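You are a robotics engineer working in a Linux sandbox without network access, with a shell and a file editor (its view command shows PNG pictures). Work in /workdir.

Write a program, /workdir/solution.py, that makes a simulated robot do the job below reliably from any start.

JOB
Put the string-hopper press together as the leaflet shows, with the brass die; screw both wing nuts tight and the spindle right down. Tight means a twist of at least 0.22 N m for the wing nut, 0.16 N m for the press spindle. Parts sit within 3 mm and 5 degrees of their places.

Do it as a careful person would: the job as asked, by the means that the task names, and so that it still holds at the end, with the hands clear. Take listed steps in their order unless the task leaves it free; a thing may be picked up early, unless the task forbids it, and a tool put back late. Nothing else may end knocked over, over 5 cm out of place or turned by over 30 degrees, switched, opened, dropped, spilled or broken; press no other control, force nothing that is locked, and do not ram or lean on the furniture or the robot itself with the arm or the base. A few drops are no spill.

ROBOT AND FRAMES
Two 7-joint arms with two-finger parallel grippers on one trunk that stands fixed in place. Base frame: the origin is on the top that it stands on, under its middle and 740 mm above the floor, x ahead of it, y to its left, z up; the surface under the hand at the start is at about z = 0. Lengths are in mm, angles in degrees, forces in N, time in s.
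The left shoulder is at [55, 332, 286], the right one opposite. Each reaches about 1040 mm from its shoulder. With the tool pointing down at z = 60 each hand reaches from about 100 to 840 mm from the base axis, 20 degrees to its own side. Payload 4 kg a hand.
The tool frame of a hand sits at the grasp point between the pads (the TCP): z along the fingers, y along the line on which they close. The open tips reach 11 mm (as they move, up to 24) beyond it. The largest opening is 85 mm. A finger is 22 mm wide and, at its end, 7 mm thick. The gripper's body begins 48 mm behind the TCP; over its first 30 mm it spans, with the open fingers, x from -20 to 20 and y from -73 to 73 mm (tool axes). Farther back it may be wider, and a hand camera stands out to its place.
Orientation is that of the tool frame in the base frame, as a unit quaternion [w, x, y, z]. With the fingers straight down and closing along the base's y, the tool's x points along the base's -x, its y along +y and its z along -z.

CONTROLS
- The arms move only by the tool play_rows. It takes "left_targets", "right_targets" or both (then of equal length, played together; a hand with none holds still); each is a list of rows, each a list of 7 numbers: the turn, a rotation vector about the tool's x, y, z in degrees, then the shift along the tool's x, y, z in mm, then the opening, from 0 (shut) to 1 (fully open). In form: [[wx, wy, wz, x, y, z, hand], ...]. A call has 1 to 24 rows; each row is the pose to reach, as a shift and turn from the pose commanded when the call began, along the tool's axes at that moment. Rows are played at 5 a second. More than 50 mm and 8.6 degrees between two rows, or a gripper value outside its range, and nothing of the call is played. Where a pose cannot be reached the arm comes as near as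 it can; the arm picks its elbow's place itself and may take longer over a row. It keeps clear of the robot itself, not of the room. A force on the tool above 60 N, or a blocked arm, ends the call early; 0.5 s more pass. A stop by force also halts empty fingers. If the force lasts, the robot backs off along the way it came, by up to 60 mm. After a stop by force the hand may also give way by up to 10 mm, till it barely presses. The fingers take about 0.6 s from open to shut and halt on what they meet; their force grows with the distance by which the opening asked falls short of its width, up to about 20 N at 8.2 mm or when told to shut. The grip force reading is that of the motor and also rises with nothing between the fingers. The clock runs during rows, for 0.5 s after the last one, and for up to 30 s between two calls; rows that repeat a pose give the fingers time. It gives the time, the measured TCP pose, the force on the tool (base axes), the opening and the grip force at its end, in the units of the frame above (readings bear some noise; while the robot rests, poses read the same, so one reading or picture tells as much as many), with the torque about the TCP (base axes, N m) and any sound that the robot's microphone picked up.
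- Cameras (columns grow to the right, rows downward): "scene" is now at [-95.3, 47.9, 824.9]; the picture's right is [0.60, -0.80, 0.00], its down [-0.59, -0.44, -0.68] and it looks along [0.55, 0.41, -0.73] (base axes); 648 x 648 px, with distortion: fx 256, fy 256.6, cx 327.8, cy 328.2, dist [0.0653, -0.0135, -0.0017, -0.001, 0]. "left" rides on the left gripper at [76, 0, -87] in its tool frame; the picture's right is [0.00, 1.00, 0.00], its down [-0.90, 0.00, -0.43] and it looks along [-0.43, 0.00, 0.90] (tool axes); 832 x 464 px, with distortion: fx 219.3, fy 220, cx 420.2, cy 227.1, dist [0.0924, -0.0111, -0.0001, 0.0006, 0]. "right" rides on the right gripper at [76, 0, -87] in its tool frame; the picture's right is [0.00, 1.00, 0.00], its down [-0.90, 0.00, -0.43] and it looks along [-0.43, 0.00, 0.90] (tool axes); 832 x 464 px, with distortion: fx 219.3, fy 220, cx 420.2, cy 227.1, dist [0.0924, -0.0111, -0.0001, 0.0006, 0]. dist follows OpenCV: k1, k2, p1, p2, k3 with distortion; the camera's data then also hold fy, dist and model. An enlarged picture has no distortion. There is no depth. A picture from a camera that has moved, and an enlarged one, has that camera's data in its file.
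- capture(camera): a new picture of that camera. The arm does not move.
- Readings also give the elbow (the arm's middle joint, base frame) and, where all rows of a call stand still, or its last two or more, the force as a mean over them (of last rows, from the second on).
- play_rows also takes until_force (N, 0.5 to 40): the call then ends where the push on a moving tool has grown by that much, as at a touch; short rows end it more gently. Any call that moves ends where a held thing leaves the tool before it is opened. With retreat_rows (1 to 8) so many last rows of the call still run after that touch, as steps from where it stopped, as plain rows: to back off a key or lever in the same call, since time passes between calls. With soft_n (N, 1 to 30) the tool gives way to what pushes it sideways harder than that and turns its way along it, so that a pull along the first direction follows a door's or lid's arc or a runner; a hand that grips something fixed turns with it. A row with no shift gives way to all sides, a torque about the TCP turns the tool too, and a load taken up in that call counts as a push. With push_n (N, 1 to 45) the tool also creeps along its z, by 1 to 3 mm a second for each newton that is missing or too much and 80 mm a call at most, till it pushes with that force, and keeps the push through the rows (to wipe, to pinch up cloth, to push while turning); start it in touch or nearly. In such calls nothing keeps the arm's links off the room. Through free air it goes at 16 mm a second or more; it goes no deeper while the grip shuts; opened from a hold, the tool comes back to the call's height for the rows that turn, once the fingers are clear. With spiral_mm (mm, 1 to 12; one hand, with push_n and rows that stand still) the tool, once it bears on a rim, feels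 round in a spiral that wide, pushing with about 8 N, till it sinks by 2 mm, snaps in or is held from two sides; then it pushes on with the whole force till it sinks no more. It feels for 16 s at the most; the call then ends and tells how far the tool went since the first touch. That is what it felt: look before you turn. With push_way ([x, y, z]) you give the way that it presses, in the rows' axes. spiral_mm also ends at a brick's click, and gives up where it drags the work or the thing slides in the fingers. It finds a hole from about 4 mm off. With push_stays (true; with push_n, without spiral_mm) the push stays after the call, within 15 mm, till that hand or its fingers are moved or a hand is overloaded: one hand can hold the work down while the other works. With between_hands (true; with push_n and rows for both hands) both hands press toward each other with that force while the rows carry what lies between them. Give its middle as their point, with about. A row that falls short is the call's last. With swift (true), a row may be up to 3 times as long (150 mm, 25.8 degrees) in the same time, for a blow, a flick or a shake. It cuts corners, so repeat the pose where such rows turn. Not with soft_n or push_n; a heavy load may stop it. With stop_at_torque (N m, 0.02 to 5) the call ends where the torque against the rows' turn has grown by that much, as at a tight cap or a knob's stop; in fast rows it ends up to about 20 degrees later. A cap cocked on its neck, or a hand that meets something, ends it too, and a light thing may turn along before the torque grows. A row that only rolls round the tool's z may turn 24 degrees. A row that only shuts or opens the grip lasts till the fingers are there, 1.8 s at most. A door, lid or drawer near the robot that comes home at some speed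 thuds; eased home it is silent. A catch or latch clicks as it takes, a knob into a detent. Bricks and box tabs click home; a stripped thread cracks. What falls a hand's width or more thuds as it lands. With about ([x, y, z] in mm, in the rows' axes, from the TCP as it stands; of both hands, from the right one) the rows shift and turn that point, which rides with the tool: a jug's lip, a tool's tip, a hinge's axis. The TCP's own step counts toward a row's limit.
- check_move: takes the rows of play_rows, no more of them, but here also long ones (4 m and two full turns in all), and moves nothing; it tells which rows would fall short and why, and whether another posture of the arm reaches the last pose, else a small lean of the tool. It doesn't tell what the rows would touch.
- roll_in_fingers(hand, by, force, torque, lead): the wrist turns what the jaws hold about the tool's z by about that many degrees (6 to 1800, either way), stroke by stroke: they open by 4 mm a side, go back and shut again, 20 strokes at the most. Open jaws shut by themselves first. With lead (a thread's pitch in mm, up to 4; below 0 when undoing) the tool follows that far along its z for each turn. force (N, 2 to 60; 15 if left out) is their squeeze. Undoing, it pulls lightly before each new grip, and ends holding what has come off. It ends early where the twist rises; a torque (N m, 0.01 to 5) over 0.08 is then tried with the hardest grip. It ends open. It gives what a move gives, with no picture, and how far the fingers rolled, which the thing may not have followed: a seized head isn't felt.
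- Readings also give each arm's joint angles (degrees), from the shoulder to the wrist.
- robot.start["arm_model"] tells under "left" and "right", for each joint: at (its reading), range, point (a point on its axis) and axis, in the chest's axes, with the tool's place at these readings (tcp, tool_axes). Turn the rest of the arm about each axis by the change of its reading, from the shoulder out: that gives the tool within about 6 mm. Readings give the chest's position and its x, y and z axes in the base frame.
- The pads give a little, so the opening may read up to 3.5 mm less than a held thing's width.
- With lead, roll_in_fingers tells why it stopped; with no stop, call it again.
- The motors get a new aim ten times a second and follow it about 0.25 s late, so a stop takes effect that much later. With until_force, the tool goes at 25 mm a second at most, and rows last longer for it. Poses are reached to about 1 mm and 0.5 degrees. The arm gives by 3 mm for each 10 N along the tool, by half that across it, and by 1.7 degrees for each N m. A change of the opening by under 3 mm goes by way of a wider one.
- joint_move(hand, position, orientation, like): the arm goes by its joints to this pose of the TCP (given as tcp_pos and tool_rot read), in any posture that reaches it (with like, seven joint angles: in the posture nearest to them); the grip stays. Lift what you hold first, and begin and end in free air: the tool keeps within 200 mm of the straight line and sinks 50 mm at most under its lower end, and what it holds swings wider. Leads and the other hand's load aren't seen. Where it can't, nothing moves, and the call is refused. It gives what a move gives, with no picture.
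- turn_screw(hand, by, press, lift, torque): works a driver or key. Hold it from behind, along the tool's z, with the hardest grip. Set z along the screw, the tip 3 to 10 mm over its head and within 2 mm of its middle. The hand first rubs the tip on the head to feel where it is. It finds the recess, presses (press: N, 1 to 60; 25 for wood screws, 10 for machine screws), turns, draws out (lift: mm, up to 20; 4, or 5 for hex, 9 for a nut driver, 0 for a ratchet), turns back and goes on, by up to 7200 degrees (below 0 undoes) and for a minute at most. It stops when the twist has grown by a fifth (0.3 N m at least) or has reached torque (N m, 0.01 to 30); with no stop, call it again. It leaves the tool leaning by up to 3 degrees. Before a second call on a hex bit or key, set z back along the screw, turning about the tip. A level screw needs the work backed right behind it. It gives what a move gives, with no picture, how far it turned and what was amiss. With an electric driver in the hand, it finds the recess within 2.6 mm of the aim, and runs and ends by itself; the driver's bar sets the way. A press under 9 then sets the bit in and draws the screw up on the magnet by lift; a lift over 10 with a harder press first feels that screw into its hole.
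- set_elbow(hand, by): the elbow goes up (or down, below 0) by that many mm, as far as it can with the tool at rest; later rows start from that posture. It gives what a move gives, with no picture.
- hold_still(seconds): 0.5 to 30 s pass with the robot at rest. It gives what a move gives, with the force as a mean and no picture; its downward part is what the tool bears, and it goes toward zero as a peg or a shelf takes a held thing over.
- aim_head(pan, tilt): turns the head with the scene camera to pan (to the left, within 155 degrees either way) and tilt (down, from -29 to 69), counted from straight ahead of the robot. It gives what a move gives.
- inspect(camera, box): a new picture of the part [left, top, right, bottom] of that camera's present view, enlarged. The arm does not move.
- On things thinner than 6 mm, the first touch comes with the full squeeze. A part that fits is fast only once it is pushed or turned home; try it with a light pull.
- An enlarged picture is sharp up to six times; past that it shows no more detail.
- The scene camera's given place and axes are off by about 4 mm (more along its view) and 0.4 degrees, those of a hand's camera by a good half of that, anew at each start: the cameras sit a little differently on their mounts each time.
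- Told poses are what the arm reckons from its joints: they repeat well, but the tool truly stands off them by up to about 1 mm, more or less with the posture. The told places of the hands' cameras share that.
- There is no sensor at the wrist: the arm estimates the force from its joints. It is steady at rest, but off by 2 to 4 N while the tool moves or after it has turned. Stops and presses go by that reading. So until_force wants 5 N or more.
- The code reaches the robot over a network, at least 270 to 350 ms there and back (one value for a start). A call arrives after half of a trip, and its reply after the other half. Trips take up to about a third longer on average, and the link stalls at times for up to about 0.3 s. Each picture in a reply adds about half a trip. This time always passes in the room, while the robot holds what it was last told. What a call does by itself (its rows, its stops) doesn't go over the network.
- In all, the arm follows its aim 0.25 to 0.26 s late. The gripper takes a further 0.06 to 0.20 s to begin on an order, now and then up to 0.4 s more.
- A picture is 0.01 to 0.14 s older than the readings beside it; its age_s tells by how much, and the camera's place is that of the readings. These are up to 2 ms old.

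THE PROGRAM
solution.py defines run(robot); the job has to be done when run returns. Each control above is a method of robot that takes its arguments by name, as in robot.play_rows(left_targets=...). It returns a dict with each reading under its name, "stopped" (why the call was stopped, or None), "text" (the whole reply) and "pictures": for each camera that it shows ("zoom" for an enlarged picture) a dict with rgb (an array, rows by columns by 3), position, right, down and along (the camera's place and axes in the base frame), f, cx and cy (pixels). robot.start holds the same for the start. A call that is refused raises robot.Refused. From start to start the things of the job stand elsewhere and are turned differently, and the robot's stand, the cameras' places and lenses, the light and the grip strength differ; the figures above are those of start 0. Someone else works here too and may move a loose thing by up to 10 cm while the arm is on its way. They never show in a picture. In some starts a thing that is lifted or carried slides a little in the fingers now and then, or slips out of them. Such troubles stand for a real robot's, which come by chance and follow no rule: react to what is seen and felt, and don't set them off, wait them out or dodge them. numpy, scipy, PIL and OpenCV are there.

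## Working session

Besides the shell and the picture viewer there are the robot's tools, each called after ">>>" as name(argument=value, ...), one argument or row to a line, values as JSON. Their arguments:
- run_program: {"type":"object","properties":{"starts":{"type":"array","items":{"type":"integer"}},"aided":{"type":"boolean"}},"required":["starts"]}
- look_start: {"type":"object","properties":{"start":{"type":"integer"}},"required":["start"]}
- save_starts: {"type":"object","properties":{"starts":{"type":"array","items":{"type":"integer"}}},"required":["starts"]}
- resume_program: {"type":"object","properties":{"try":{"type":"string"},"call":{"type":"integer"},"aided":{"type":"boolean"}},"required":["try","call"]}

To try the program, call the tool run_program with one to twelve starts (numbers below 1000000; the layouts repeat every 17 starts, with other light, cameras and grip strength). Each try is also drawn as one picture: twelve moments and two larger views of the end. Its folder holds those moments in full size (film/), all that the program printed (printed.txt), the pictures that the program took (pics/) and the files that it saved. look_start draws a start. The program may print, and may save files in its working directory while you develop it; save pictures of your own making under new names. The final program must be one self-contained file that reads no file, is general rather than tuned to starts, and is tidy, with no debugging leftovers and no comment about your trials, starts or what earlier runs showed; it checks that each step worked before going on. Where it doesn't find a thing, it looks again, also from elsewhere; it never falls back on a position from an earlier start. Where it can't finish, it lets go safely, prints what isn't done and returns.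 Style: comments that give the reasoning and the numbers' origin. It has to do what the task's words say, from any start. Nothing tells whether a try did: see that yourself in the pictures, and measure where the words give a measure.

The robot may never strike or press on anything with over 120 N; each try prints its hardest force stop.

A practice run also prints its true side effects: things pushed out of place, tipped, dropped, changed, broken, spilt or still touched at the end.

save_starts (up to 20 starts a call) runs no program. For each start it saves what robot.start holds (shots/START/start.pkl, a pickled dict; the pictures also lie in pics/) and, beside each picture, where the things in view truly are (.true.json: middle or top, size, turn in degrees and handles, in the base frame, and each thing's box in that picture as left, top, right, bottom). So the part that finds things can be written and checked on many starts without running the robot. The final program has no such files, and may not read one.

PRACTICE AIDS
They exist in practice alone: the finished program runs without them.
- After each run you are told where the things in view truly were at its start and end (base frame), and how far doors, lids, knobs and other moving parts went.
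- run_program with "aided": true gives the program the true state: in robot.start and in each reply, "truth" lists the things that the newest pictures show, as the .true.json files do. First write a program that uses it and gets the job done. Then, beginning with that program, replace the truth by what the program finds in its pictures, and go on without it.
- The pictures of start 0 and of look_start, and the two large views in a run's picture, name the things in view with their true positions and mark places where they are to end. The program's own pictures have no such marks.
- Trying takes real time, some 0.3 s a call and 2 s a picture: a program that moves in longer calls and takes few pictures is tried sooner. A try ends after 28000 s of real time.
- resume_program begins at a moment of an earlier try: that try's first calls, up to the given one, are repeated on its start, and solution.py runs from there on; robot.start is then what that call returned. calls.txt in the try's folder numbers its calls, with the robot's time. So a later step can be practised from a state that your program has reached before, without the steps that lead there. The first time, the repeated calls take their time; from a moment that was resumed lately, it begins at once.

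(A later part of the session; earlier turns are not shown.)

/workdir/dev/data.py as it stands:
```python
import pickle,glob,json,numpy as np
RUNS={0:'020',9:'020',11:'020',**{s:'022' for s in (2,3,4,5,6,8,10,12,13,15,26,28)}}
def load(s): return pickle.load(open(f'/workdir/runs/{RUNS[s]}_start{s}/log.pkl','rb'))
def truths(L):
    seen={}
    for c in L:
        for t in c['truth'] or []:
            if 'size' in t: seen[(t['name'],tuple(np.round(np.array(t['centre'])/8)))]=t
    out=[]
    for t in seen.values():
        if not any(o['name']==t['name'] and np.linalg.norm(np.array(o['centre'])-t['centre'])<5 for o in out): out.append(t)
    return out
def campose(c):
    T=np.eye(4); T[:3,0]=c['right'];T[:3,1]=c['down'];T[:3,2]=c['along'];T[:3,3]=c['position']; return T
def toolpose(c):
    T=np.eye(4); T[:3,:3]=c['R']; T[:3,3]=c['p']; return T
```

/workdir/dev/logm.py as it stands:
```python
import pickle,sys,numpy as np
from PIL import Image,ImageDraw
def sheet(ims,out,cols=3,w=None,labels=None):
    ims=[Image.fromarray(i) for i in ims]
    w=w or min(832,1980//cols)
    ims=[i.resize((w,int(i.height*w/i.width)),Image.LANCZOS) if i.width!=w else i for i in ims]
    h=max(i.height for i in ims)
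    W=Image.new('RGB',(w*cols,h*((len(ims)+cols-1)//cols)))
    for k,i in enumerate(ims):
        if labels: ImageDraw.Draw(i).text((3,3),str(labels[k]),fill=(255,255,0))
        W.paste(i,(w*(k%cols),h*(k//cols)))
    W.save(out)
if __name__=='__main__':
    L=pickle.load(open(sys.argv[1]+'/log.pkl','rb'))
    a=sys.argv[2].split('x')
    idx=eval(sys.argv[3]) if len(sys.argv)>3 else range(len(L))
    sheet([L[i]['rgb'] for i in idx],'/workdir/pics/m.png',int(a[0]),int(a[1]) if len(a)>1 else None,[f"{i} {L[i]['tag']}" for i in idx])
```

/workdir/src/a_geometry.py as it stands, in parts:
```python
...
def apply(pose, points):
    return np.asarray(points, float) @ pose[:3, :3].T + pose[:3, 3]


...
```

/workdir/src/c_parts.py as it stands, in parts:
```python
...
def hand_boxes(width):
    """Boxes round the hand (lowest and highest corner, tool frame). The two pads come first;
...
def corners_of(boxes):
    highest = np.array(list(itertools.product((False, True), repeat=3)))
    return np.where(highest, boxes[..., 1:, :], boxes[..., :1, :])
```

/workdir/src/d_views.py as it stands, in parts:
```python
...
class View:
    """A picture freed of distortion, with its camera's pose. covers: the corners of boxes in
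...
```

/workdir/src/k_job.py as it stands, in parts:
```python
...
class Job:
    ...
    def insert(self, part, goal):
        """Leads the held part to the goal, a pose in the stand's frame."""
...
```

>>> run_program(
  starts=[19,3,4],
  aided=true,
)

```text
start 19: the program ran to its end; ended at 333 s after 224 calls; force stops 0; side effects: press nut1 is still touched; picture: runs/026_start19/film.png
truly, at the start (base frame, mm): press stand middle [407.0, 489.0, 97.0], turned -83.0 degrees; brass die middle [438.0, 776.0, 8.0], turned 157.0 degrees; press barrel middle [509.0, 703.0, 28.0], turned 13.0 degrees; wooden piston middle [538.0, 612.0, 36.0], turned -102.0 degrees; press bridge middle [498.0, 356.0, 11.0], turned 47.0 degrees; wing nut middle [192.0, 515.0, 12.0], turned 9.0 degrees; wing nut middle [241.0, 436.0, 12.0], turned 157.0 degrees; press spindle middle [295.0, 198.0, 13.0], turned 69.0 degrees; leaflet middle [252.0, -122.0, 133.0], turned -136.0 degrees; spindle holder middle [318.0, 325.0, 26.0], turned -135.0 degrees; brown mailer tuck flap middle [166.0, 4.0, 2.0], turned to -0.0 degrees (shut 90.0, open 0.0); brown mailer left lid wing middle [184.0, 137.0, 2.0], turned to 0.0 degrees (shut 90.0, open 0.0); leaflet middle [615.0, 216.0, 133.0], turned -136.0 degrees; star die middle [626.0, 548.0, 8.0], turned 45.0 degrees; brown mailer lid middle [108.0, 62.0, 2.0], turned to -0.0 degrees (shut 90.0, open 0.0); brown mailer left back ear middle [129.0, 206.0, 2.0], turned to 0.0 degrees (shut 90.0, open 0.0)
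truly, at the end (base frame, mm): press stand middle [407.0, 489.0, 97.0], turned -83.0 degrees; brass die middle [406.0, 488.0, 74.0], turned -166.0 degrees; press barrel middle [406.0, 488.0, 97.0], turned 49.0 degrees; wooden piston middle [406.0, 488.0, 105.0], turned -65.0 degrees; press bridge middle [406.0, 488.0, 180.0], turned 97.0 degrees; wing nut middle [192.0, 515.0, 12.0], turned 9.0 degrees; wing nut middle [396.0, 560.0, 432.0], turned -50.0 degrees; press spindle middle [295.0, 198.0, 13.0], turned 69.0 degrees; leaflet middle [252.0, -122.0, 133.0], turned -136.0 degrees
truly, parts that move: brown mailer tuck flap turns from 90 (shut) to 0 (open) degrees: -0 at the start, -0 to -0 on the way, -0 at the end; brown mailer left lid wing turns from 90 (shut) to 0 (open) degrees: 0 at the start, 0 to 0 on the way, 0 at the end; brown mailer lid turns from 90 (shut) to 0 (open) degrees: -0 at the start, -0 to -0 on the way, -0 at the end; brown mailer left back ear turns from 90 (shut) to 0 (open) degrees: 0 at the start, 0 to 0 on the way, 0 at the end; brown mailer left inner wall turns from 90 (shut) to 0 (open) degrees: 0 at the start, 0 to 0 on the way, 0 at the end; brown mailer left wall top turns from 90 (shut) to 0 (open) degrees: 0 at the start, 0 to 0 on the way, 0 at the end; brown mailer left front ear turns from 90 (shut) to 0 (open) degrees: -0 at the start, -0 to -0 on the way, -0 at the end; brown mailer left outer wall turns from 90 (shut) to 0 (open) degrees: -0 at the start, -0 to -0 on the way, -0 at the end
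way in | [196] wing nut: the hands find no way to move it | [198] wing nut: the hands find no way to move it | [200] wing nut: the hands find no way to move it | [202] wing nut: the hands find no way to move it | [204] wing nut: the hands find no way to move it | [206] wing nut: the hands find no way to move it | [208] wing nut: the hands find no way to move it | [210] wing nut: the hands find no way to move it | [212] wing nut: the hands find no way to move it | [214] wing nut: the hands find no way to move it | [216] wing nut: the hands find no way to move it | [218] wing nut: the hands find no way to move it | [220] wing nut: the hands find no way to move it | [222] wing nut: the hands find no way to move it | [224] Stopped: the wing nut would not go into its place | [224] The hand could not be taken clear: the hands find no way to move it | [224] Not done: wing nut, wing nut, spindle cpu 40 mem 189

start 3: the program ran to its end; ended at 160 s after 90 calls; force stops 0; side effects: none; picture: runs/026_start3/film.png
truly, at the start (base frame, mm): press stand middle [373.0, 537.0, 97.0], turned -144.0 degrees; brass die middle [288.0, 673.0, 8.0], turned -93.0 degrees; press barrel middle [526.0, 734.0, 28.0], turned 50.0 degrees; wooden piston middle [460.0, 689.0, 36.0], turned -77.0 degrees; press bridge middle [499.0, 469.0, 11.0], turned 52.0 degrees; wing nut middle [169.0, 530.0, 12.0], turned -128.0 degrees; wing nut middle [176.0, 454.0, 12.0], turned -137.0 degrees; press spindle middle [317.0, 251.0, 13.0], turned 44.0 degrees; leaflet middle [218.0, -91.0, 133.0], turned -135.0 degrees; leaflet middle [595.0, 282.0, 133.0], turned -133.0 degrees; brown mailer tuck flap middle [130.0, 39.0, 2.0], turned to -0.0 degrees (shut 90.0, open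 0.0); brown mailer left lid wing middle [149.0, 172.0, 2.0], turned to 0.0 degrees (shut 90.0, open 0.0); spindle holder middle [283.0, 361.0, 26.0], turned -135.0 degrees; brown mailer lid middle [72.0, 97.0, 2.0], turned to -0.0 degrees (shut 90.0, open 0.0)
truly, at the end (base frame, mm): press stand middle [373.0, 537.0, 97.0], turned -144.0 degrees; brass die middle [288.0, 673.0, 8.0], turned -93.0 degrees; press barrel middle [526.0, 734.0, 28.0], turned 50.0 degrees; wooden piston middle [460.0, 689.0, 36.0], turned -77.0 degrees; press bridge middle [499.0, 469.0, 11.0], turned 52.0 degrees; wing nut middle [169.0, 530.0, 12.0], turned -128.0 degrees; wing nut middle [176.0, 454.0, 12.0], turned -137.0 degrees; press spindle middle [317.0, 251.0, 13.0], turned 44.0 degrees; leaflet middle [595.0, 282.0, 133.0], turned -133.0 degrees; star die middle [591.0, 583.0, 8.0], turned 45.0 degrees; lotus knob middle [629.0, 749.0, 27.0], turned 45.0 degrees; leaflet middle [218.0, -91.0, 133.0], turned -135.0 degrees
truly, parts that move: brown mailer tuck flap turns from 90 (shut) to 0 (open) degrees: -0 at the start, -0 to -0 on the way, -0 at the end; brown mailer left lid wing turns from 90 (shut) to 0 (open) degrees: 0 at the start, 0 to 0 on the way, 0 at the end; brown mailer lid turns from 90 (shut) to 0 (open) degrees: -0 at the start, -0 to -0 on the way, -0 at the end; brown mailer left inner wall turns from 90 (shut) to 0 (open) degrees: 0 at the start, 0 to 0 on the way, 0 at the end; brown mailer left front ear turns from 90 (shut) to 0 (open) degrees: -0 at the start, -0 to -0 on the way, -0 at the end; brown mailer left outer wall turns from 90 (shut) to 0 (open) degrees: -0 at the start, -0 to -0 on the way, -0 at the end; brown mailer left wall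 top turns from 90 (shut) to 0 (open) degrees: 0 at the start, 0 to 0 on the way, 0 at the end; brown mailer left back ear turns from 90 (shut) to 0 (open) degrees: 0 at the start, 0 to 0 on the way, 0 at the end
[58] brass die: the hands find no way to move it | [60] brass die: the hands find no way to move it | [62] brass die: the hands find no way to move it | [64] brass die: the hands find no way to move it | [66] brass die: the hands find no way to move it | [68] brass die: the hands find no way to move it | [70] brass die: the hands find no way to move it | [72] brass die: the hands find no way to move it | [74] brass die: the hands find no way to move it | [76] brass die: the hands find no way to move it | [78] brass die: the hands find no way to move it | [80] brass die: the hands find no way to move it | [82] brass die: the hands find no way to move it | [84] brass die: the hands find no way to move it | [86] brass die: the hands find no way to move it | [88] Stopped: the brass die would not go into its place | [90] Not done: brass die, barrel, piston, bridge, wing nut, wing nut, spindle cpu 43 mem 210

start 4: the program ran to its end; ended at 129 s after 88 calls; force stops 0; side effects: none; picture: runs/026_start4/film.png
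truly, at the start (base frame, mm): press stand middle [235.0, -215.0, 97.0], turned 89.0 degrees; brass die middle [370.0, -481.0, 8.0], turned 74.0 degrees; press barrel middle [388.0, -172.0, 28.0], turned -55.0 degrees; press bridge middle [81.0, -189.0, 11.0], turned -124.0 degrees; wing nut middle [398.0, -54.0, 12.0], turned 22.0 degrees; wing nut middle [328.0, -32.0, 12.0], turned 178.0 degrees; press spindle middle [253.0, 18.0, 12.0], turned 158.0 degrees; oil cup middle [368.0, -569.0, 14.0], turned 65.0 degrees; oil cup middle [369.0, -659.0, 14.0], turned 100.0 degrees; oil cup middle [282.0, -564.0, 14.0], turned 120.0 degrees; oil cup middle [290.0, -653.0, 14.0], turned 90.0 degrees; lamp foot middle [255.0, -800.0, 115.0], turned 90.0 degrees; brown mailer left front ear middle [376.0, 163.0, 2.0], turned to -0.0 degrees (shut 90.0, open 0.0); brown mailer left inner wall middle [290.0, 86.0, 2.0], turned to -0.0 degrees (shut 90.0, open 0.0); brown mailer left wall top middle [290.0, 120.0, 2.0], turned to -0.0 degrees (shut 90.0, open 0.0); brown mailer left outer wall middle [290.0, 154.0, 2.0], turned to 0.0 degrees (shut 90.0, open 0.0)
truly, at the end (base frame, mm): press stand middle [235.0, -215.0, 97.0], turned 89.0 degrees; brass die middle [370.0, -481.0, 8.0], turned 74.0 degrees; press barrel middle [388.0, -172.0, 28.0], turned -55.0 degrees; wooden piston middle [183.0, -510.0, 36.0], turned 76.0 degrees; press bridge middle [81.0, -189.0, 11.0], turned -124.0 degrees; wing nut middle [398.0, -54.0, 12.0], turned 22.0 degrees; wing nut middle [328.0, -32.0, 12.0], turned 178.0 degrees; press spindle middle [253.0, 18.0, 12.0], turned 158.0 degrees; brown mailer middle [290.0, 280.0, 2.0], turned 90.0 degrees; brown mailer front wall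 middle [377.0, 280.0, 2.0], turned to -0.0 degrees (shut 90.0, open 0.0); brown mailer right outer wall middle [290.0, 407.0, 2.0], turned to -0.0 degrees (shut 90.0, open 0.0); brown mailer right front ear middle [376.0, 397.0, 2.0], turned to -0.0 degrees (shut 90.0, open 0.0); brown mailer right wall top middle [290.0, 440.0, 2.0], turned to -0.0 degrees (shut 90.0, open 0.0); brown mailer back wall middle [203.0, 280.0, 2.0], turned to -0.0 degrees (shut 90.0, open 0.0); brown mailer right back ear middle [204.0, 397.0, 2.0], turned to 0.0 degrees (shut 90.0, open 0.0); brown mailer right inner wall middle [290.0, 474.0, 2.0], turned to 0.0 degrees (shut 90.0, open 0.0)
truly, parts that move: brown mailer left front ear turns from 90 (shut) to 0 (open) degrees: -0 at the start, -0 to -0 on the way, -0 at the end; brown mailer left inner wall turns from 90 (shut) to 0 (open) degrees: -0 at the start, -0 to -0 on the way, -0 at the end; brown mailer left wall top turns from 90 (shut) to 0 (open) degrees: -0 at the start, -0 to -0 on the way, -0 at the end; brown mailer left outer wall turns from 90 (shut) to 0 (open) degrees: 0 at the start, 0 to 0 on the way, 0 at the end; brown mailer front wall turns from 90 (shut) to 0 (open) degrees: -0 at the start, -0 to -0 on the way, -0 at the end; brown mailer right outer wall turns from 90 (shut) to 0 (open) degrees: -0 at the start, -0 to -0 on the way, -0 at the end; brown mailer right front ear turns from 90 (shut) to 0 (open) degrees: -0 at the start, -0 to -0 on the way, -0 at the end; brown mailer right wall top turns from 90 (shut) to 0 (open) degrees: -0 at the start, -0 to -0 on the way, -0 at the end
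[56] brass die: the hands find no way to move it | [58] brass die: the hands find no way to move it | [60] brass die: the hands find no way to move it | [62] brass die: the hands find no way to move it | [64] brass die: the hands find no way to move it | [66] brass die: the hands find no way to move it | [68] brass die: the hands find no way to move it | [70] brass die: the hands find no way to move it | [72] brass die: the hands find no way to move it | [74] brass die: the hands find no way to move it | [76] brass die: the hands find no way to move it | [78] brass die: the hands find no way to move it | [80] brass die: the hands find no way to move it | [82] brass die: the hands find no way to move it | [84] brass die: the hands find no way to move it | [86] Stopped: the brass die would not go into its place | [88] Not done: brass die, barrel, piston, bridge, wing nut, wing nut, spindle cpu 16 mem 189
```

```bash
cd /workdir; grep -v ' \. \(play\|hold\)' runs/026_start19/log.txt | head -105 | cut -c1-250
```

```text
   6   15.8 pads [ 0.3  0.1 -0.9] [ 0.1 -0.1  0.1] 0.81
  14   23.1 recognise -> stand True [406.  489.6   0.2] h96.6 l0.2 best [406.  489.6   0.2] h96.6 l0.2 m0.54 s0.92 p715 n3 | true [407. 489.  97.] y-83.0 t0 err [-1.1  0.3  0.2]
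  15   23.1 recognise -> brass die True [436.9 776.2  -0.3] h0.0 l0.2 best [436.9 776.2  -0.3] h0.0 l0.2 m0.88 s1.00 p436 n9 | true [438. 776.   8.] y157.0 t0 err [-1.   0.2 -0.3]
  16   23.1 recognise -> barrel True [507.5 703.5  -0.1] h-0.0 l0.3 best [507.5 703.5  -0.1] h-0.0 l0.3 m0.84 s1.00 p362 n7 | true [509. 703.  28.] y13.0 t0 err [-1.4  0.5 -0.1]
  17   23.1 recognise -> piston True [536.7 612.8  -0.3] h0.0 l0.1 best [536.7 612.8  -0.3] h0.0 l0.1 m0.76 s1.00 p313 n7 | true [538. 612.  36.] y-102.0 t0 err [-1.2  0.7 -0.3]
  18   23.1 recognise -> bridge False [761.3  51.3  10.2] h38.4 l83.1 m0.26 s1.00 p10 n15 | true [498. 356.  11.] y47.0 t0 err [ 270.2 -313.2    0.5]
  19   23.1 recognise -> bridge True [496.9 356.3  -0.6] h46.8 l0.1 best [496.9 356.3  -0.6] h46.8 l0.1 m0.79 s0.71 p323 n12 | true [498. 356.  11.] y47.0 t0 err [-1.1  0.3 -0.6]
  20   23.1 recognise -> wing nut True [239.7 436.   -0.1] h156.7 l0.2 best [239.7 436.   -0.1] h156.7 l0.2 m0.71 s1.00 p104 n15 | true [241. 436.  12.] y157.0 t0 err [-1.3  0.   0.2]
  21   23.1 recognise -> wing nut False [239.7 436.   -0.1] h156.9 l0.1 m0.72 s1.00 p105 n18 | true [241. 436.  12.] y157.0 t0 err [-1.3  0.1  0.3]
  22   23.1 recognise -> wing nut True [190.  514.5   0. ] h9.0 l0.0 best [190.  514.5   0. ] h9.0 l0.0 m0.71 s1.00 p91 n15 | true [192. 515.  12.] y9.0 t0 err [-2.  -0.5  0.3]
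  23   23.1 recognise -> spindle False [ 84.1 279.2  17.3] h132.3 l96.1 m0.37 s0.60 p33 n21 | true [295. 198.  13.] y69.0 t96 err [-177.9  111.4   -0.4]
  24   23.1 recognise -> spindle False [ 87.2 273.1  18.4] h137.1 l98.2 m0.37 s0.60 p34 n21 | true [295. 198.  13.] y69.0 t96 err [-177.3  107.6   -1. ]
  25   23.1 recognise -> spindle False [369.  414.8   0.4] h-33.3 l67.3 m0.26 s0.74 p4 n21 | true [295. 198.  13.] y69.0 t96 err [ 48.6 184.    4.8]
  35   51.1 recognise -> spindle False [105.3 354.8   3.7] h128.4 l38.0 m0.34 s1.00 p28 n21 | true [295. 198.  13.] y69.0 t96 err [-164.6  168.5   26.2]
  36   51.1 recognise -> spindle False [372.6 298.2  -7.5] h-123.2 l35.9 m0.30 s1.00 p17 n21 | true [295. 198.  13.] y69.0 t96 err [ 51.7 105.5  16. ]
  37   51.1 recognise -> spindle False [107.7 311.8   0.3] h66.4 l5.3 m0.22 s1.00 p-11 n21 | true [295. 198.  13.] y69.0 t96 err [-187.6  109.7   32.1]
  47   69.7 recognise -> spindle True [252.9 215.4  17.3] h69.5 l96.4 best [252.9 215.4  17.3] h69.5 l96.4 m0.59 s1.00 p163 n18 | true [295. 198.  13.] y69.0 t96 err [-0.2  1.6 -0.8]
  56   84.6 mount brass die checkpoint 56
  58   84.6   next_move -> left w58 c0.0 [437.  776.2  26.8] h15.0 l179.8 => [405.9 489.3  93.4] h66.6 l179.8 True
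  58   84.6   pick brass die w58 [437.  776.2  26.8] h15.0 l179.8
  63   95.6     recognise -> brass die True [437.7 776.   -0.2] h0.0 l0.2 best [437.6 775.9  -0.4] h0.0 l0.5 m0.90 s1.00 p446 n10 | true [438. 776.   8.] y157.0 t0 err [-0.3 -0.  -0.4]
  66   99.4     recognise -> brass die True [438.  776.   -0.2] h0.0 l0.2 best [437.8 776.   -0.3] h0.0 l0.5 m0.85 s1.00 p402 n10 | true [438. 776.   8.] y157.0 t0 err [-0.1 -0.  -0.3]
  68  104.8   put brass die checkpoint 68
  68  104.8     put brass die
  69  104.8       next_move -> left w58 c0.0 [438.2 776.3  26.5] h15.3 l179.7 => [405.8 489.6  92.9] h51.8 l179.7 True
  69  104.8       insert brass die
  73  112.3         measure_grasp None
  73  112.3         measure_grasp -> moved [-0.2  0.1 -0.4] [-0.1  0.2 -0. ] [405.2 489.1  97.5] h36.4 l0.2 m0.81 s0.84 p311 n2 | true [406. 489. 106.] y-166.0 t0 err [-0.8  0.1 -0.5]
  73  112.3         measure_stand -> [406.1 488.7  -0.1] h96.6 l0.1 m0.77 s0.33 p429 n1 | true [407. 489.  97.] y-83.0 t0 err [-0.7 -0.4 -0.1]
  75  116.8       let_go 
  77  119.4   search brass die
  79  120.7     recognise -> brass die True [406.7 489.2  65.9] h36.9 l0.2 best [406.7 489.2  65.9] h36.9 l0.2 m0.86 s0.94 p383 n19 | true [407. 489.  74.] y-166.0 t0 err [-0.2  0.3 -0.1]
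  79  120.7 mount barrel checkpoint 79
  81  120.7   next_move -> left w51 c0.0 [507.7 703.6  49.5] h-0.0 l179.7 => [406.3 488.6 118.5] h36.6 l180.0 True
  81  120.7   pick barrel w51 [507.7 703.6  49.5] h-0.0 l179.7
  85  128.5     recognise -> barrel True [508.1 703.7  -0.1] h-0.0 l0.3 best [508.  703.7  -0.1] h-0.0 l0.4 m0.85 s1.00 p364 n10 | true [509. 703.  28.] y13.0 t0 err [-0.8  0.6 -0.1]
  88  132.4     recognise -> barrel True [508.1 703.5  -0.1] h-0.0 l0.3 best [508.1 703.5  -0.1] h-0.0 l0.3 m0.78 s1.00 p317 n10 | true [509. 703.  28.] y13.0 t0 err [-0.7  0.5 -0.1]
  90  138.1   put barrel checkpoint 90
  90  138.1     put barrel
  91  138.1       next_move -> left w51 c0.0 [509.  703.3  49.6] h-0.1 l179.8 => [406.9 488.9 118.5] h36.5 l179.9 True
  91  138.1       insert barrel
  95  145.1         measure_grasp None
  95  145.1         measure_grasp -> moved [ 0.2 -0.2  0. ] [-0.2 -0.1  0. ] [406.  488.3 106.3] h36.6 l0.0 m0.70 s0.59 p160 n2 | true [406. 488. 135.] y49.0 t0 err [ 0.1  0.3 -0.7]
  95  145.1         measure_stand -> [406.  488.8  -0.8] h96.7 l0.1 m0.64 s0.51 p495 n1 | true [407. 489.  97.] y-83.0 t0 err [-0.8 -0.2 -0.8]
  98  151.3       let_go 
 100  154.1   search barrel
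 102  155.4     recognise -> barrel True [406.  488.8  68.9] h36.6 l0.2 best [406.  488.8  68.9] h36.6 l0.2 m0.80 s0.93 p299 n19 | true [407. 488.  97.] y49.0 t0 err [-1.   0.7 -0.1]
 102  155.4 mount piston checkpoint 102
 104  155.4   next_move -> left w24 c0.0 [536.9 612.7  82.5] h0.0 l179.9 => [406.2 488.8 151.1] h36.7 l180.0 True
 104  155.4   pick piston w24 [536.9 612.7  82.5] h0.0 l179.9
 108  162.6     recognise -> piston True [537.1 612.9  -0.3] h0.0 l0.1 best [537.  612.9  -0.7] h0.1 l0.1 m0.76 s1.00 p310 n9 | true [538. 612.  36.] y-102.0 t0 err [-1.   0.8 -0.7]
 111  166.2     recognise -> piston True [537.2 612.9  -0.3] h0.0 l0.1 best [537.2 612.9  -0.3] h0.0 l0.1 m0.76 s1.00 p294 n10 | true [538. 612.  36.] y-102.0 t0 err [-0.8  0.9 -0.3]
 113  171.4   put piston checkpoint 113
 113  171.4     put piston
 114  171.4       next_move -> left w24 c0.0 [536.8 612.5  82.7] h-0.2 l179.9 => [406.1 488.3 151.2] h36.4 l179.9 True
 114  171.4       insert piston
 118  177.5         measure_grasp None
 118  177.5         measure_grasp -> moved [-0.1 -0.4 -0.1] [-0.2  0.2 -0. ] [406.8 488.3 149.2] h36.6 l0.6 m0.74 s0.69 p190 n2 | true [408. 489. 186.] y-65.0 t1 err [-1.  -0.3 -0.8]
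 118  177.5         measure_stand -> [405.6 488.9  -0.4] h96.7 l0.1 m0.61 s0.70 p629 n1 | true [407. 489.  97.] y-83.0 t0 err [-1.2 -0.3 -0.4]
 123  189.7       let_go 
 125  192.6   search piston
 127  193.9     recognise -> piston True [406.7 489.1  69.8] h36.6 l0.5 best [406.7 489.1  69.8] h36.6 l0.5 m0.76 s0.67 p188 n19 | true [407. 488. 105.] y-65.0 t0 err [-0.5  0.8  0.8]
 127  193.9 mount bridge checkpoint 127
 129  193.9   next_move -> left w26 c0.0 [496.9 356.3  26.2] h46.8 l179.9 => [405.9 488.7 195.3] h96.7 l180.0 True
 129  193.9   pick bridge w26 [496.9 356.3  26.2] h46.8 l179.9
 133  200.8     recognise -> bridge True [497.6 356.7  -0.4] h46.7 l0.0 best [497.4 356.7  -0.6] h46.6 l0.7 m0.83 s1.00 p405 n13 | true [498. 356.  11.] y47.0 t0 err [-0.5  0.7 -0.6]
 136  205.4     recognise -> bridge True [497.5 356.6  -0.2] h46.6 l0.0 best [497.2 356.8  -0.3] h46.6 l1.0 m0.81 s1.00 p379 n13 | true [498. 356.  11.] y47.0 t0 err [-0.6  0.6 -0.3]
 138  210.8   put bridge checkpoint 138
 138  210.8     put bridge
 139  210.8       next_move -> left w26 c0.0 [497.4 356.2  26.6] h46.7 l179.9 => [406.1 488.4 195.4] h96.8 l179.9 True
 139  210.8       insert bridge
 143  217.0         measure_grasp None
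 143  217.0         measure_grasp -> moved [0.2 0.2 0.1] [ 0.   0.1 -0.1] [405.4 489.7 218.3] h96.4 l0.3 m0.80 s0.38 p152 n2 | true [406. 490. 230.] y97.0 t0 err [-0.5 -0.4 -0.7]
 143  217.0         measure_stand -> [406.  488.4  -1.5] h96.9 l0.1 m0.81 s0.18 p262 n1 | true [407. 489.  97.] y-83.0 t0 err [-0.9 -0.6 -1.5]
 147  225.7       let_go 
 149  228.4   search bridge
 151  229.7     recognise -> bridge True [406.  488.7 169. ] h97.0 l0.8 best [406.  488.7 169. ] h97.0 l0.8 m0.68 s0.98 p282 n25 | true [407. 488. 180.] y97.0 t0 err [-0.9  0.7  0. ]
 151  229.7 mount wing nut checkpoint 151
 155  229.7   next_move -> left w19 c0.0 [241.8 435.2  28.5] h-23.3 l165.1 => [368.4 668.9  28.6] h15.0 l165.0 False
 155  229.7   pick wing nut w19 [241.8 435.2  28.5] h-23.3 l165.1
 159  239.7     recognise -> wing nut True [240.9 436.7  -0.2] h157.0 l0.0 best [240.7 436.8  -0.6] h157.0 l0.1 m0.78 s1.00 p120 n16 | true [241. 436.  12.] y157.0 t0 err [-0.3  0.8 -0.2]
 162  243.8     recognise -> wing nut True [240.8 436.5  -0.5] h157.1 l0.1 best [240.5 436.7  -0.9] h157.2 l0.3 m0.77 s1.00 p116 n16 | true [241. 436.  12.] y157.0 t0 err [-0.5  0.6 -0.6]
 164  249.3   put wing nut checkpoint 164
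 164  249.3     put wing nut
 167  249.3       next_move -> left w19 c0.0 [242.6 436.2  27.9] h-23.1 l164.6 => [367.8 669.1  28.4] h14.8 l164.7 False
 170  259.0       let_go 
 172  261.7   search wing nut
 174  263.0     recognise -> wing nut True [365.8 668.9  -0.3] h15.4 l0.1 best [365.8 668.9  -0.3] h15.4 l0.1 m0.78 s1.00 p119 n16 | true [366. 669.  12.] y-165.0 t0 err [-0.2 -0.1 -0. ]
 176  263.0   next_move -> left w19 c0.0 [365.9 668.9  26.3] h15.4 l179.9 => [397.6 559.8 217.6] h126.9 l180.0 True
 176  263.0   pick wing nut w19 [365.9 668.9  26.3] h15.4 l179.9
 180  268.6     recognise -> wing nut True [365.3 668.9  -0.3] h14.2 l0.9 best [365.3 668.9  -0.3] h14.2 l0.9 m0.76 s1.00 p107 n16 | true [366. 669.  12.] y-165.0 t0 err [-0.5 -0.1  0.1]
 183  272.8     recognise -> wing nut True [365.7 668.7   0. ] h14.1 l0.2 best [365.7 668.7   0. ] h14.1 l0.2 m0.73 s1.00 p107 n16 | true [366. 669.  12.] y-165.0 t0 err [-0.3 -0.3  0.3]
 185  278.3   put wing nut checkpoint 185
 185  278.3     put wing nut
 186  278.3       next_move -> left w19 c0.0 [366.  668.7  26.8] h13.9 l179.6 => [397.4 560.  217.8] h126.6 l179.7 True
 186  278.3       insert wing nut
 190  285.9         measure_grasp None
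 190  285.9         measure_grasp -> moved [2.8 0.1 4.8] [0.9 2.1 1.3] [394.7 561.6 222.3] h128.1 l2.1 m0.59 s0.46 p30 n2 | true [397. 559. 230.] y-53.0 t0 err [-2.4  3.1  4.6]
 190  285.9         measure_stand -> [406.1 487.9  -1.1] h96.8 l0.1 m0.70 s0.35 p368 n1 | true [407. 489.  97.] y-83.0 t0 err [-0.8 -0.9 -1.1]
 194  292.6   PRINT wing nut: it met something on its way in; trying again
 194  292.6   recover 
 196  295.1   put wing nut checkpoint 196
 196  295.1     put wing nut
 196  295.1       next_move -> ? AttributeError("'NoneType' object has no attribute 'arm'")
 196  295.1   PRINT wing nut: the hands find no way to move it; trying again
```

```bash
cd /workdir && grep -v ' \. \(play\|hold\)' runs/026_start3/log.txt | head -18 | cut -c1-250;  grep -v ' \. \(play\|hold\)' runs/026_start4/log.txt | head -14 | cut -c1-250; awk '$1>=186 && $1<=198' runs/026_start19/log.txt | grep ' \. ' | cut -c1-220
```

```text
   6   15.6 pads [-1.9  0.3  4.1] [-0.1 -0.   0.1] 0.85
  14   23.7 recognise -> stand True [373.3 538.5   0.5] h36.6 l0.2 best [373.3 538.5   0.5] h36.6 l0.2 m0.57 s0.83 p717 n3 | true [373. 537.  97.] y-144.0 t0 err [0.1 1.2 0.5]
  15   23.7 recognise -> brass die True [288.6 672.4  -0.4] h0.0 l0.1 best [288.6 672.4  -0.4] h0.0 l0.1 m0.83 s1.00 p390 n9 | true [288. 673.   8.] y-93.0 t0 err [ 0.6 -0.6 -0.4]
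  16   23.7 recognise -> barrel False [869.7 673.5  24. ] h-131.9 l88.6 m0.22 s0.95 p-11 n12 | true [526. 734.  28.] y50.0 t0 err [326.5 -82.5  -3.3]
  17   23.7 recognise -> barrel True [307.8 690.3  10.5] h-0.3 l2.0 best [307.8 690.3  10.5] h-0.3 l2.0 m0.58 s1.00 p197 n10 | true [526. 734.  28.] y50.0 t0 err [-217.7  -42.9   10.5]
  18   23.7 recognise -> piston True [459.9 689.4  -0.1] h0.0 l0.1 best [459.9 689.4  -0.1] h0.0 l0.1 m0.73 s1.00 p297 n8 | true [460. 689.  36.] y-77.0 t0 err [-0.1  0.3 -0.1]
  19   23.7 recognise -> bridge False [800.4 112.5  10.9] h40.6 l95.0 m0.28 s1.00 p20 n15 | true [499. 469.  11.] y52.0 t0 err [ 308.5 -364.9   -1.1]
  20   23.7 recognise -> bridge True [499.  469.1  -0.6] h52.1 l0.1 best [499.  469.1  -0.6] h52.1 l0.1 m0.76 s0.80 p346 n12 | true [499. 469.  11.] y52.0 t0 err [-0.1  0.1 -0.6]
  21   23.7 recognise -> wing nut True [176.8 454.1  -0.1] h42.7 l0.1 best [176.8 454.1  -0.1] h42.7 l0.1 m0.68 s1.00 p86 n15 | true [176. 454.  12.] y-137.0 t0 err [0.8 0.  0.2]
  22   23.7 recognise -> wing nut True [169.5 530.4   0.1] h51.0 l0.1 best [169.5 530.4   0.1] h51.0 l0.1 m0.68 s1.00 p87 n15 | true [169. 530.  12.] y-128.0 t0 err [0.5 0.4 0.4]
  23   23.7 recognise -> spindle False [286.8 413.1   6.8] h138.5 l38.4 m0.29 s0.87 p10 n21 | true [317. 251.  13.] y44.0 t96 err [-13.3 184.5  29. ]
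  24   23.7 recognise -> spindle False [242.8 333.2  15.4] h129.4 l93.7 m0.32 s0.62 p22 n21 | true [317. 251.  13.] y44.0 t96 err [-39.7 111.   -0.5]
  25   23.7 recognise -> spindle False [603.  421.6   2.6] h42.2 l42.4 m0.25 s1.00 p-2 n21 | true [317. 251.  13.] y44.0 t96 err [308.  149.6  22.8]
  35   53.3 recognise -> spindle False [ 80.9 376.   -3.2] h137.0 l34.1 m0.36 s1.00 p35 n21 | true [317. 251.  13.] y44.0 t96 err [-220.5  144.8   21. ]
  36   53.3 recognise -> spindle False [ 83.  381.7   1.4] h136.0 l32.1 m0.35 s1.00 p34 n21 | true [317. 251.  13.] y44.0 t96 err [-218.2  148.7   26.5]
  37   53.3 recognise -> spindle False [284.2 380.4   5.5] h-132.7 l39.0 m0.33 s1.00 p25 n21 | true [317. 251.  13.] y44.0 t96 err [-55.2 146.7  27.5]
  47   72.9 recognise -> spindle True [285.5 283.3  18.3] h44.2 l96.5 best [285.5 283.3  18.3] h44.2 l96.5 m0.55 s1.00 p147 n18 | true [317. 251.  13.] y44.0 t96 err [-0.4  0.2  0.2]
  56   88.6 mount brass die checkpoint 56
   7   19.0 pads [-2.  -0.5  0.1] [-0.  0. -0.] 0.87
  15   26.5 recognise -> stand True [ 234.7 -216.6    0. ] h89.7 l0.1 best [ 234.7 -216.6    0. ] h89.7 l0.1 m0.52 s0.99 p667 n3 | true [ 235. -215.   97.] y89.0 t0 err [-0.  -1.7  0. ]
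  16   26.5 recognise -> brass die True [ 398.5 -207.8  -14.7] h0.5 l0.4 best [ 398.5 -207.8  -14.7] h0.5 l0.4 m0.62 s1.00 p242 n10 | true [ 370. -481.    8.] y74.0 t0 err [ 28.5 273.1 -14.7]
  17   26.5 recognise -> barrel True [ 388.8 -174.2   -0.3] h0.0 l0.3 best [ 388.8 -174.2   -0.3] h0.0 l0.3 m0.74 s1.00 p291 n9 | true [ 388. -172.   28.] y-55.0 t0 err [ 0.8 -2.1 -0.3]
  18   26.5 recognise -> piston False [ 40.2 276.3  28.7] h77.1 l105.6 m0.18 s1.00 p-30 n9 | true [ 183. -510.   36.] y76.0 t0 err [-149.4  752.2  -16.9]
  19   26.5 recognise -> piston False [130.9 -99.9  27. ] h-90.0 l103.2 m0.29 s1.00 p21 n9 | true [ 183. -510.   36.] y76.0 t0 err [-52.1 445.2 -17.2]
  20   26.5 recognise -> piston False [243.8  51.   22.8] h-122.6 l96.2 m0.26 s1.00 p5 n10 | true [ 183. -510.   36.] y76.0 t0 err [ 72.9 594.7 -17.1]
  21   26.5 recognise -> bridge True [  81.1 -190.9   -0.1] h55.9 l0.1 best [  81.1 -190.9   -0.1] h55.9 l0.1 m0.63 s1.00 p314 n12 | true [  81. -189.   11.] y-124.0 t0 err [ 0.1 -1.9 -0.1]
  22   26.5 recognise -> wing nut False [  62.  -194.7   11.8] h57.4 l99.5 m0.54 s0.34 p20 n15 | true [328. -32.  12.] y178.0 t0 err [-255.7 -169.2   -2.2]
  23   26.5 recognise -> wing nut True [397.7 -55.4  -0.4] h22.5 l0.1 best [397.7 -55.4  -0.4] h22.5 l0.1 m0.74 s1.00 p107 n15 | true [398. -54.  12.] y22.0 t0 err [-0.3 -1.4 -0.1]
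  24   26.5 recognise -> wing nut False [  85.2 -206.7    8.3] h-127.1 l84.3 m0.67 s0.19 p18 n15 | true [328. -32.  12.] y178.0 t0 err [-252.9 -167.7   -2.5]
  25   26.5 recognise -> wing nut True [395.3 -51.7  13.3] h24.0 l144.4 best [397.7 -55.4  -0.4] h22.2 l0.1 m0.76 s1.00 p109 n17 | true [398. -54.  12.] y22.0 t0 err [-0.3 -1.3 -0.1]
  26   26.5 recognise -> spindle True [237.  -25.3  13.8] h158.7 l90.7 best [237.  -25.3  13.8] h158.7 l90.7 m0.58 s1.00 p159 n18 | true [253.  18.  12.] y158.0 t91 err [ 0.4 -1.4  1.2]
  36   52.6 recognise -> piston True [ 183.4 -510.8   -0. ] h0.0 l0.1 best [ 183.4 -510.8   -0. ] h0.0 l0.1 m0.61 s0.93 p189 n9 | true [ 183. -510.   36.] y76.0 t0 err [ 0.3 -0.7 -0. ]
 188  284.6         . play [396.5 559.6 244.5] F [-0.2  0.4 -0.2] T [-0.11  0.01 -0.05] w 18.6 q [ -6  19  38  99 -13  66 -79]
 189  285.9         . hold [396.4 559.6 244.2] F [-0.1  0.4  0.2] T [-0.1   0.   -0.07] w 18.6 q [ -6  19  38  99 -13  66 -79]
 191  288.2         . play [400.5 556.6 220. ] F [-0.3  0.   4.8] T [-0.06  0.17  0.01] w 18.6 q [ -5  20  37 103 -12  60 -79]
 192  289.7         . play [400.6 556.5 219.9] F [1.3 0.1 8. ] T [-0.09  0.24  0.  ] w 18.6 q [ -4  20  38 103 -12  60 -80]
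 193  291.1         . play [400.4 556.8 219.9] F [ 1.6 -0.9 10. ] T [-0.13  0.22 -0.03] w 18.6 q [ -5  20  38 102 -12  61 -79]
 194  292.6         . play [398.6 558.  217.3] F [0.3 0.2 0.3] T [-0.05  0.02  0.01] w 18.6 q [ -5  20  37 103 -12  60 -78] stopped in row 4 (left hand): the force on the tool changed by as much as was asked; the command
 195  293.9     . hold [398.9 558.4 217.7] F [ 1.5  1.1 -0.8] T [-0.11  0.11 -0.12] w 18.6 q [ -5  21  38 102 -12  61 -79]
 196  295.1     . play [397.8 557.6 232.6] F [ 1.7 -0.2  0.5] T [ 0.01  0.18 -0.11] w 18.6 q [ -4  20  38 101 -11  63 -80]
 197  296.5     . hold [397.8 557.7 232.4] F [ 1.7 -0.3  0.6] T [ 0.04  0.19 -0.09] w 18.6 q [ -4  20  38 101 -11  63 -80]
 198  297.8     . play [398.  558.2 247.9] F [ 1.  -0.3  0. ] T [ 0.03  0.05 -0.1 ] w 18.6 q [ -4  18  38  99 -10  66 -80]
```

```bash
cd /workdir && cat >> dev/p0.py <<'EOF'
def records(run):
    f=open(glob.glob(f'/workdir/runs/{run}/log.pkl')[0],'rb')
    while True:
        try: yield pickle.load(f)
        except Exception: return
def jpg(b): return np.ascontiguousarray(cv2.imdecode(b,1)[...,::-1])
def mkview(x):
    _,n,pic,pose,tool,w,truth,st=x
    v=View({**pic,'rgb':jpg(pic['jpg'])},pose,apply(tool,corners_of(hand_boxes(w)[:10]))); v.tool,v.truth,v.state,v.n,v.width=tool,truth,st,n,w; return v
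def getview(run,n): return next(mkview(x) for x in records(run) if x[0]=='view' and x[1]==n)
EOF
cat > dev/ov.py <<'EOF'
# ov.py cols width run:n,n,n run:n ...   (overlays; suffix r for raw)
import sys,pickle,cv2,numpy as np; sys.path.insert(0,'/workdir/dev')
from logm import sheet
ims=[];lab=[]
for a in sys.argv[3:]:
    run,ns=a.split(':'); ns=ns.split(','); f=open(f'/workdir/runs/{run}/log.pkl','rb')
    while True:
        try: x=pickle.load(f)
        except Exception: break
        if x[0]=='overlay' and str(x[1]) in ns: ims.append(cv2.imdecode(x[3],1)[...,::-1].copy()); lab.append(f'{run} {x[1]} {x[2]}')
        if x[0]=='view' and str(x[1])+'r' in ns: ims.append(cv2.imdecode(x[2]['jpg'],1)[...,::-1].copy()); lab.append(f'{run} {x[1]}')
sheet(ims,'/workdir/pics/m.png',int(sys.argv[1]),int(sys.argv[2]),lab)
EOF
python3 dev/ov.py 3 600 026_start19:190r,190,143r,143
```

```text
(no output)
```

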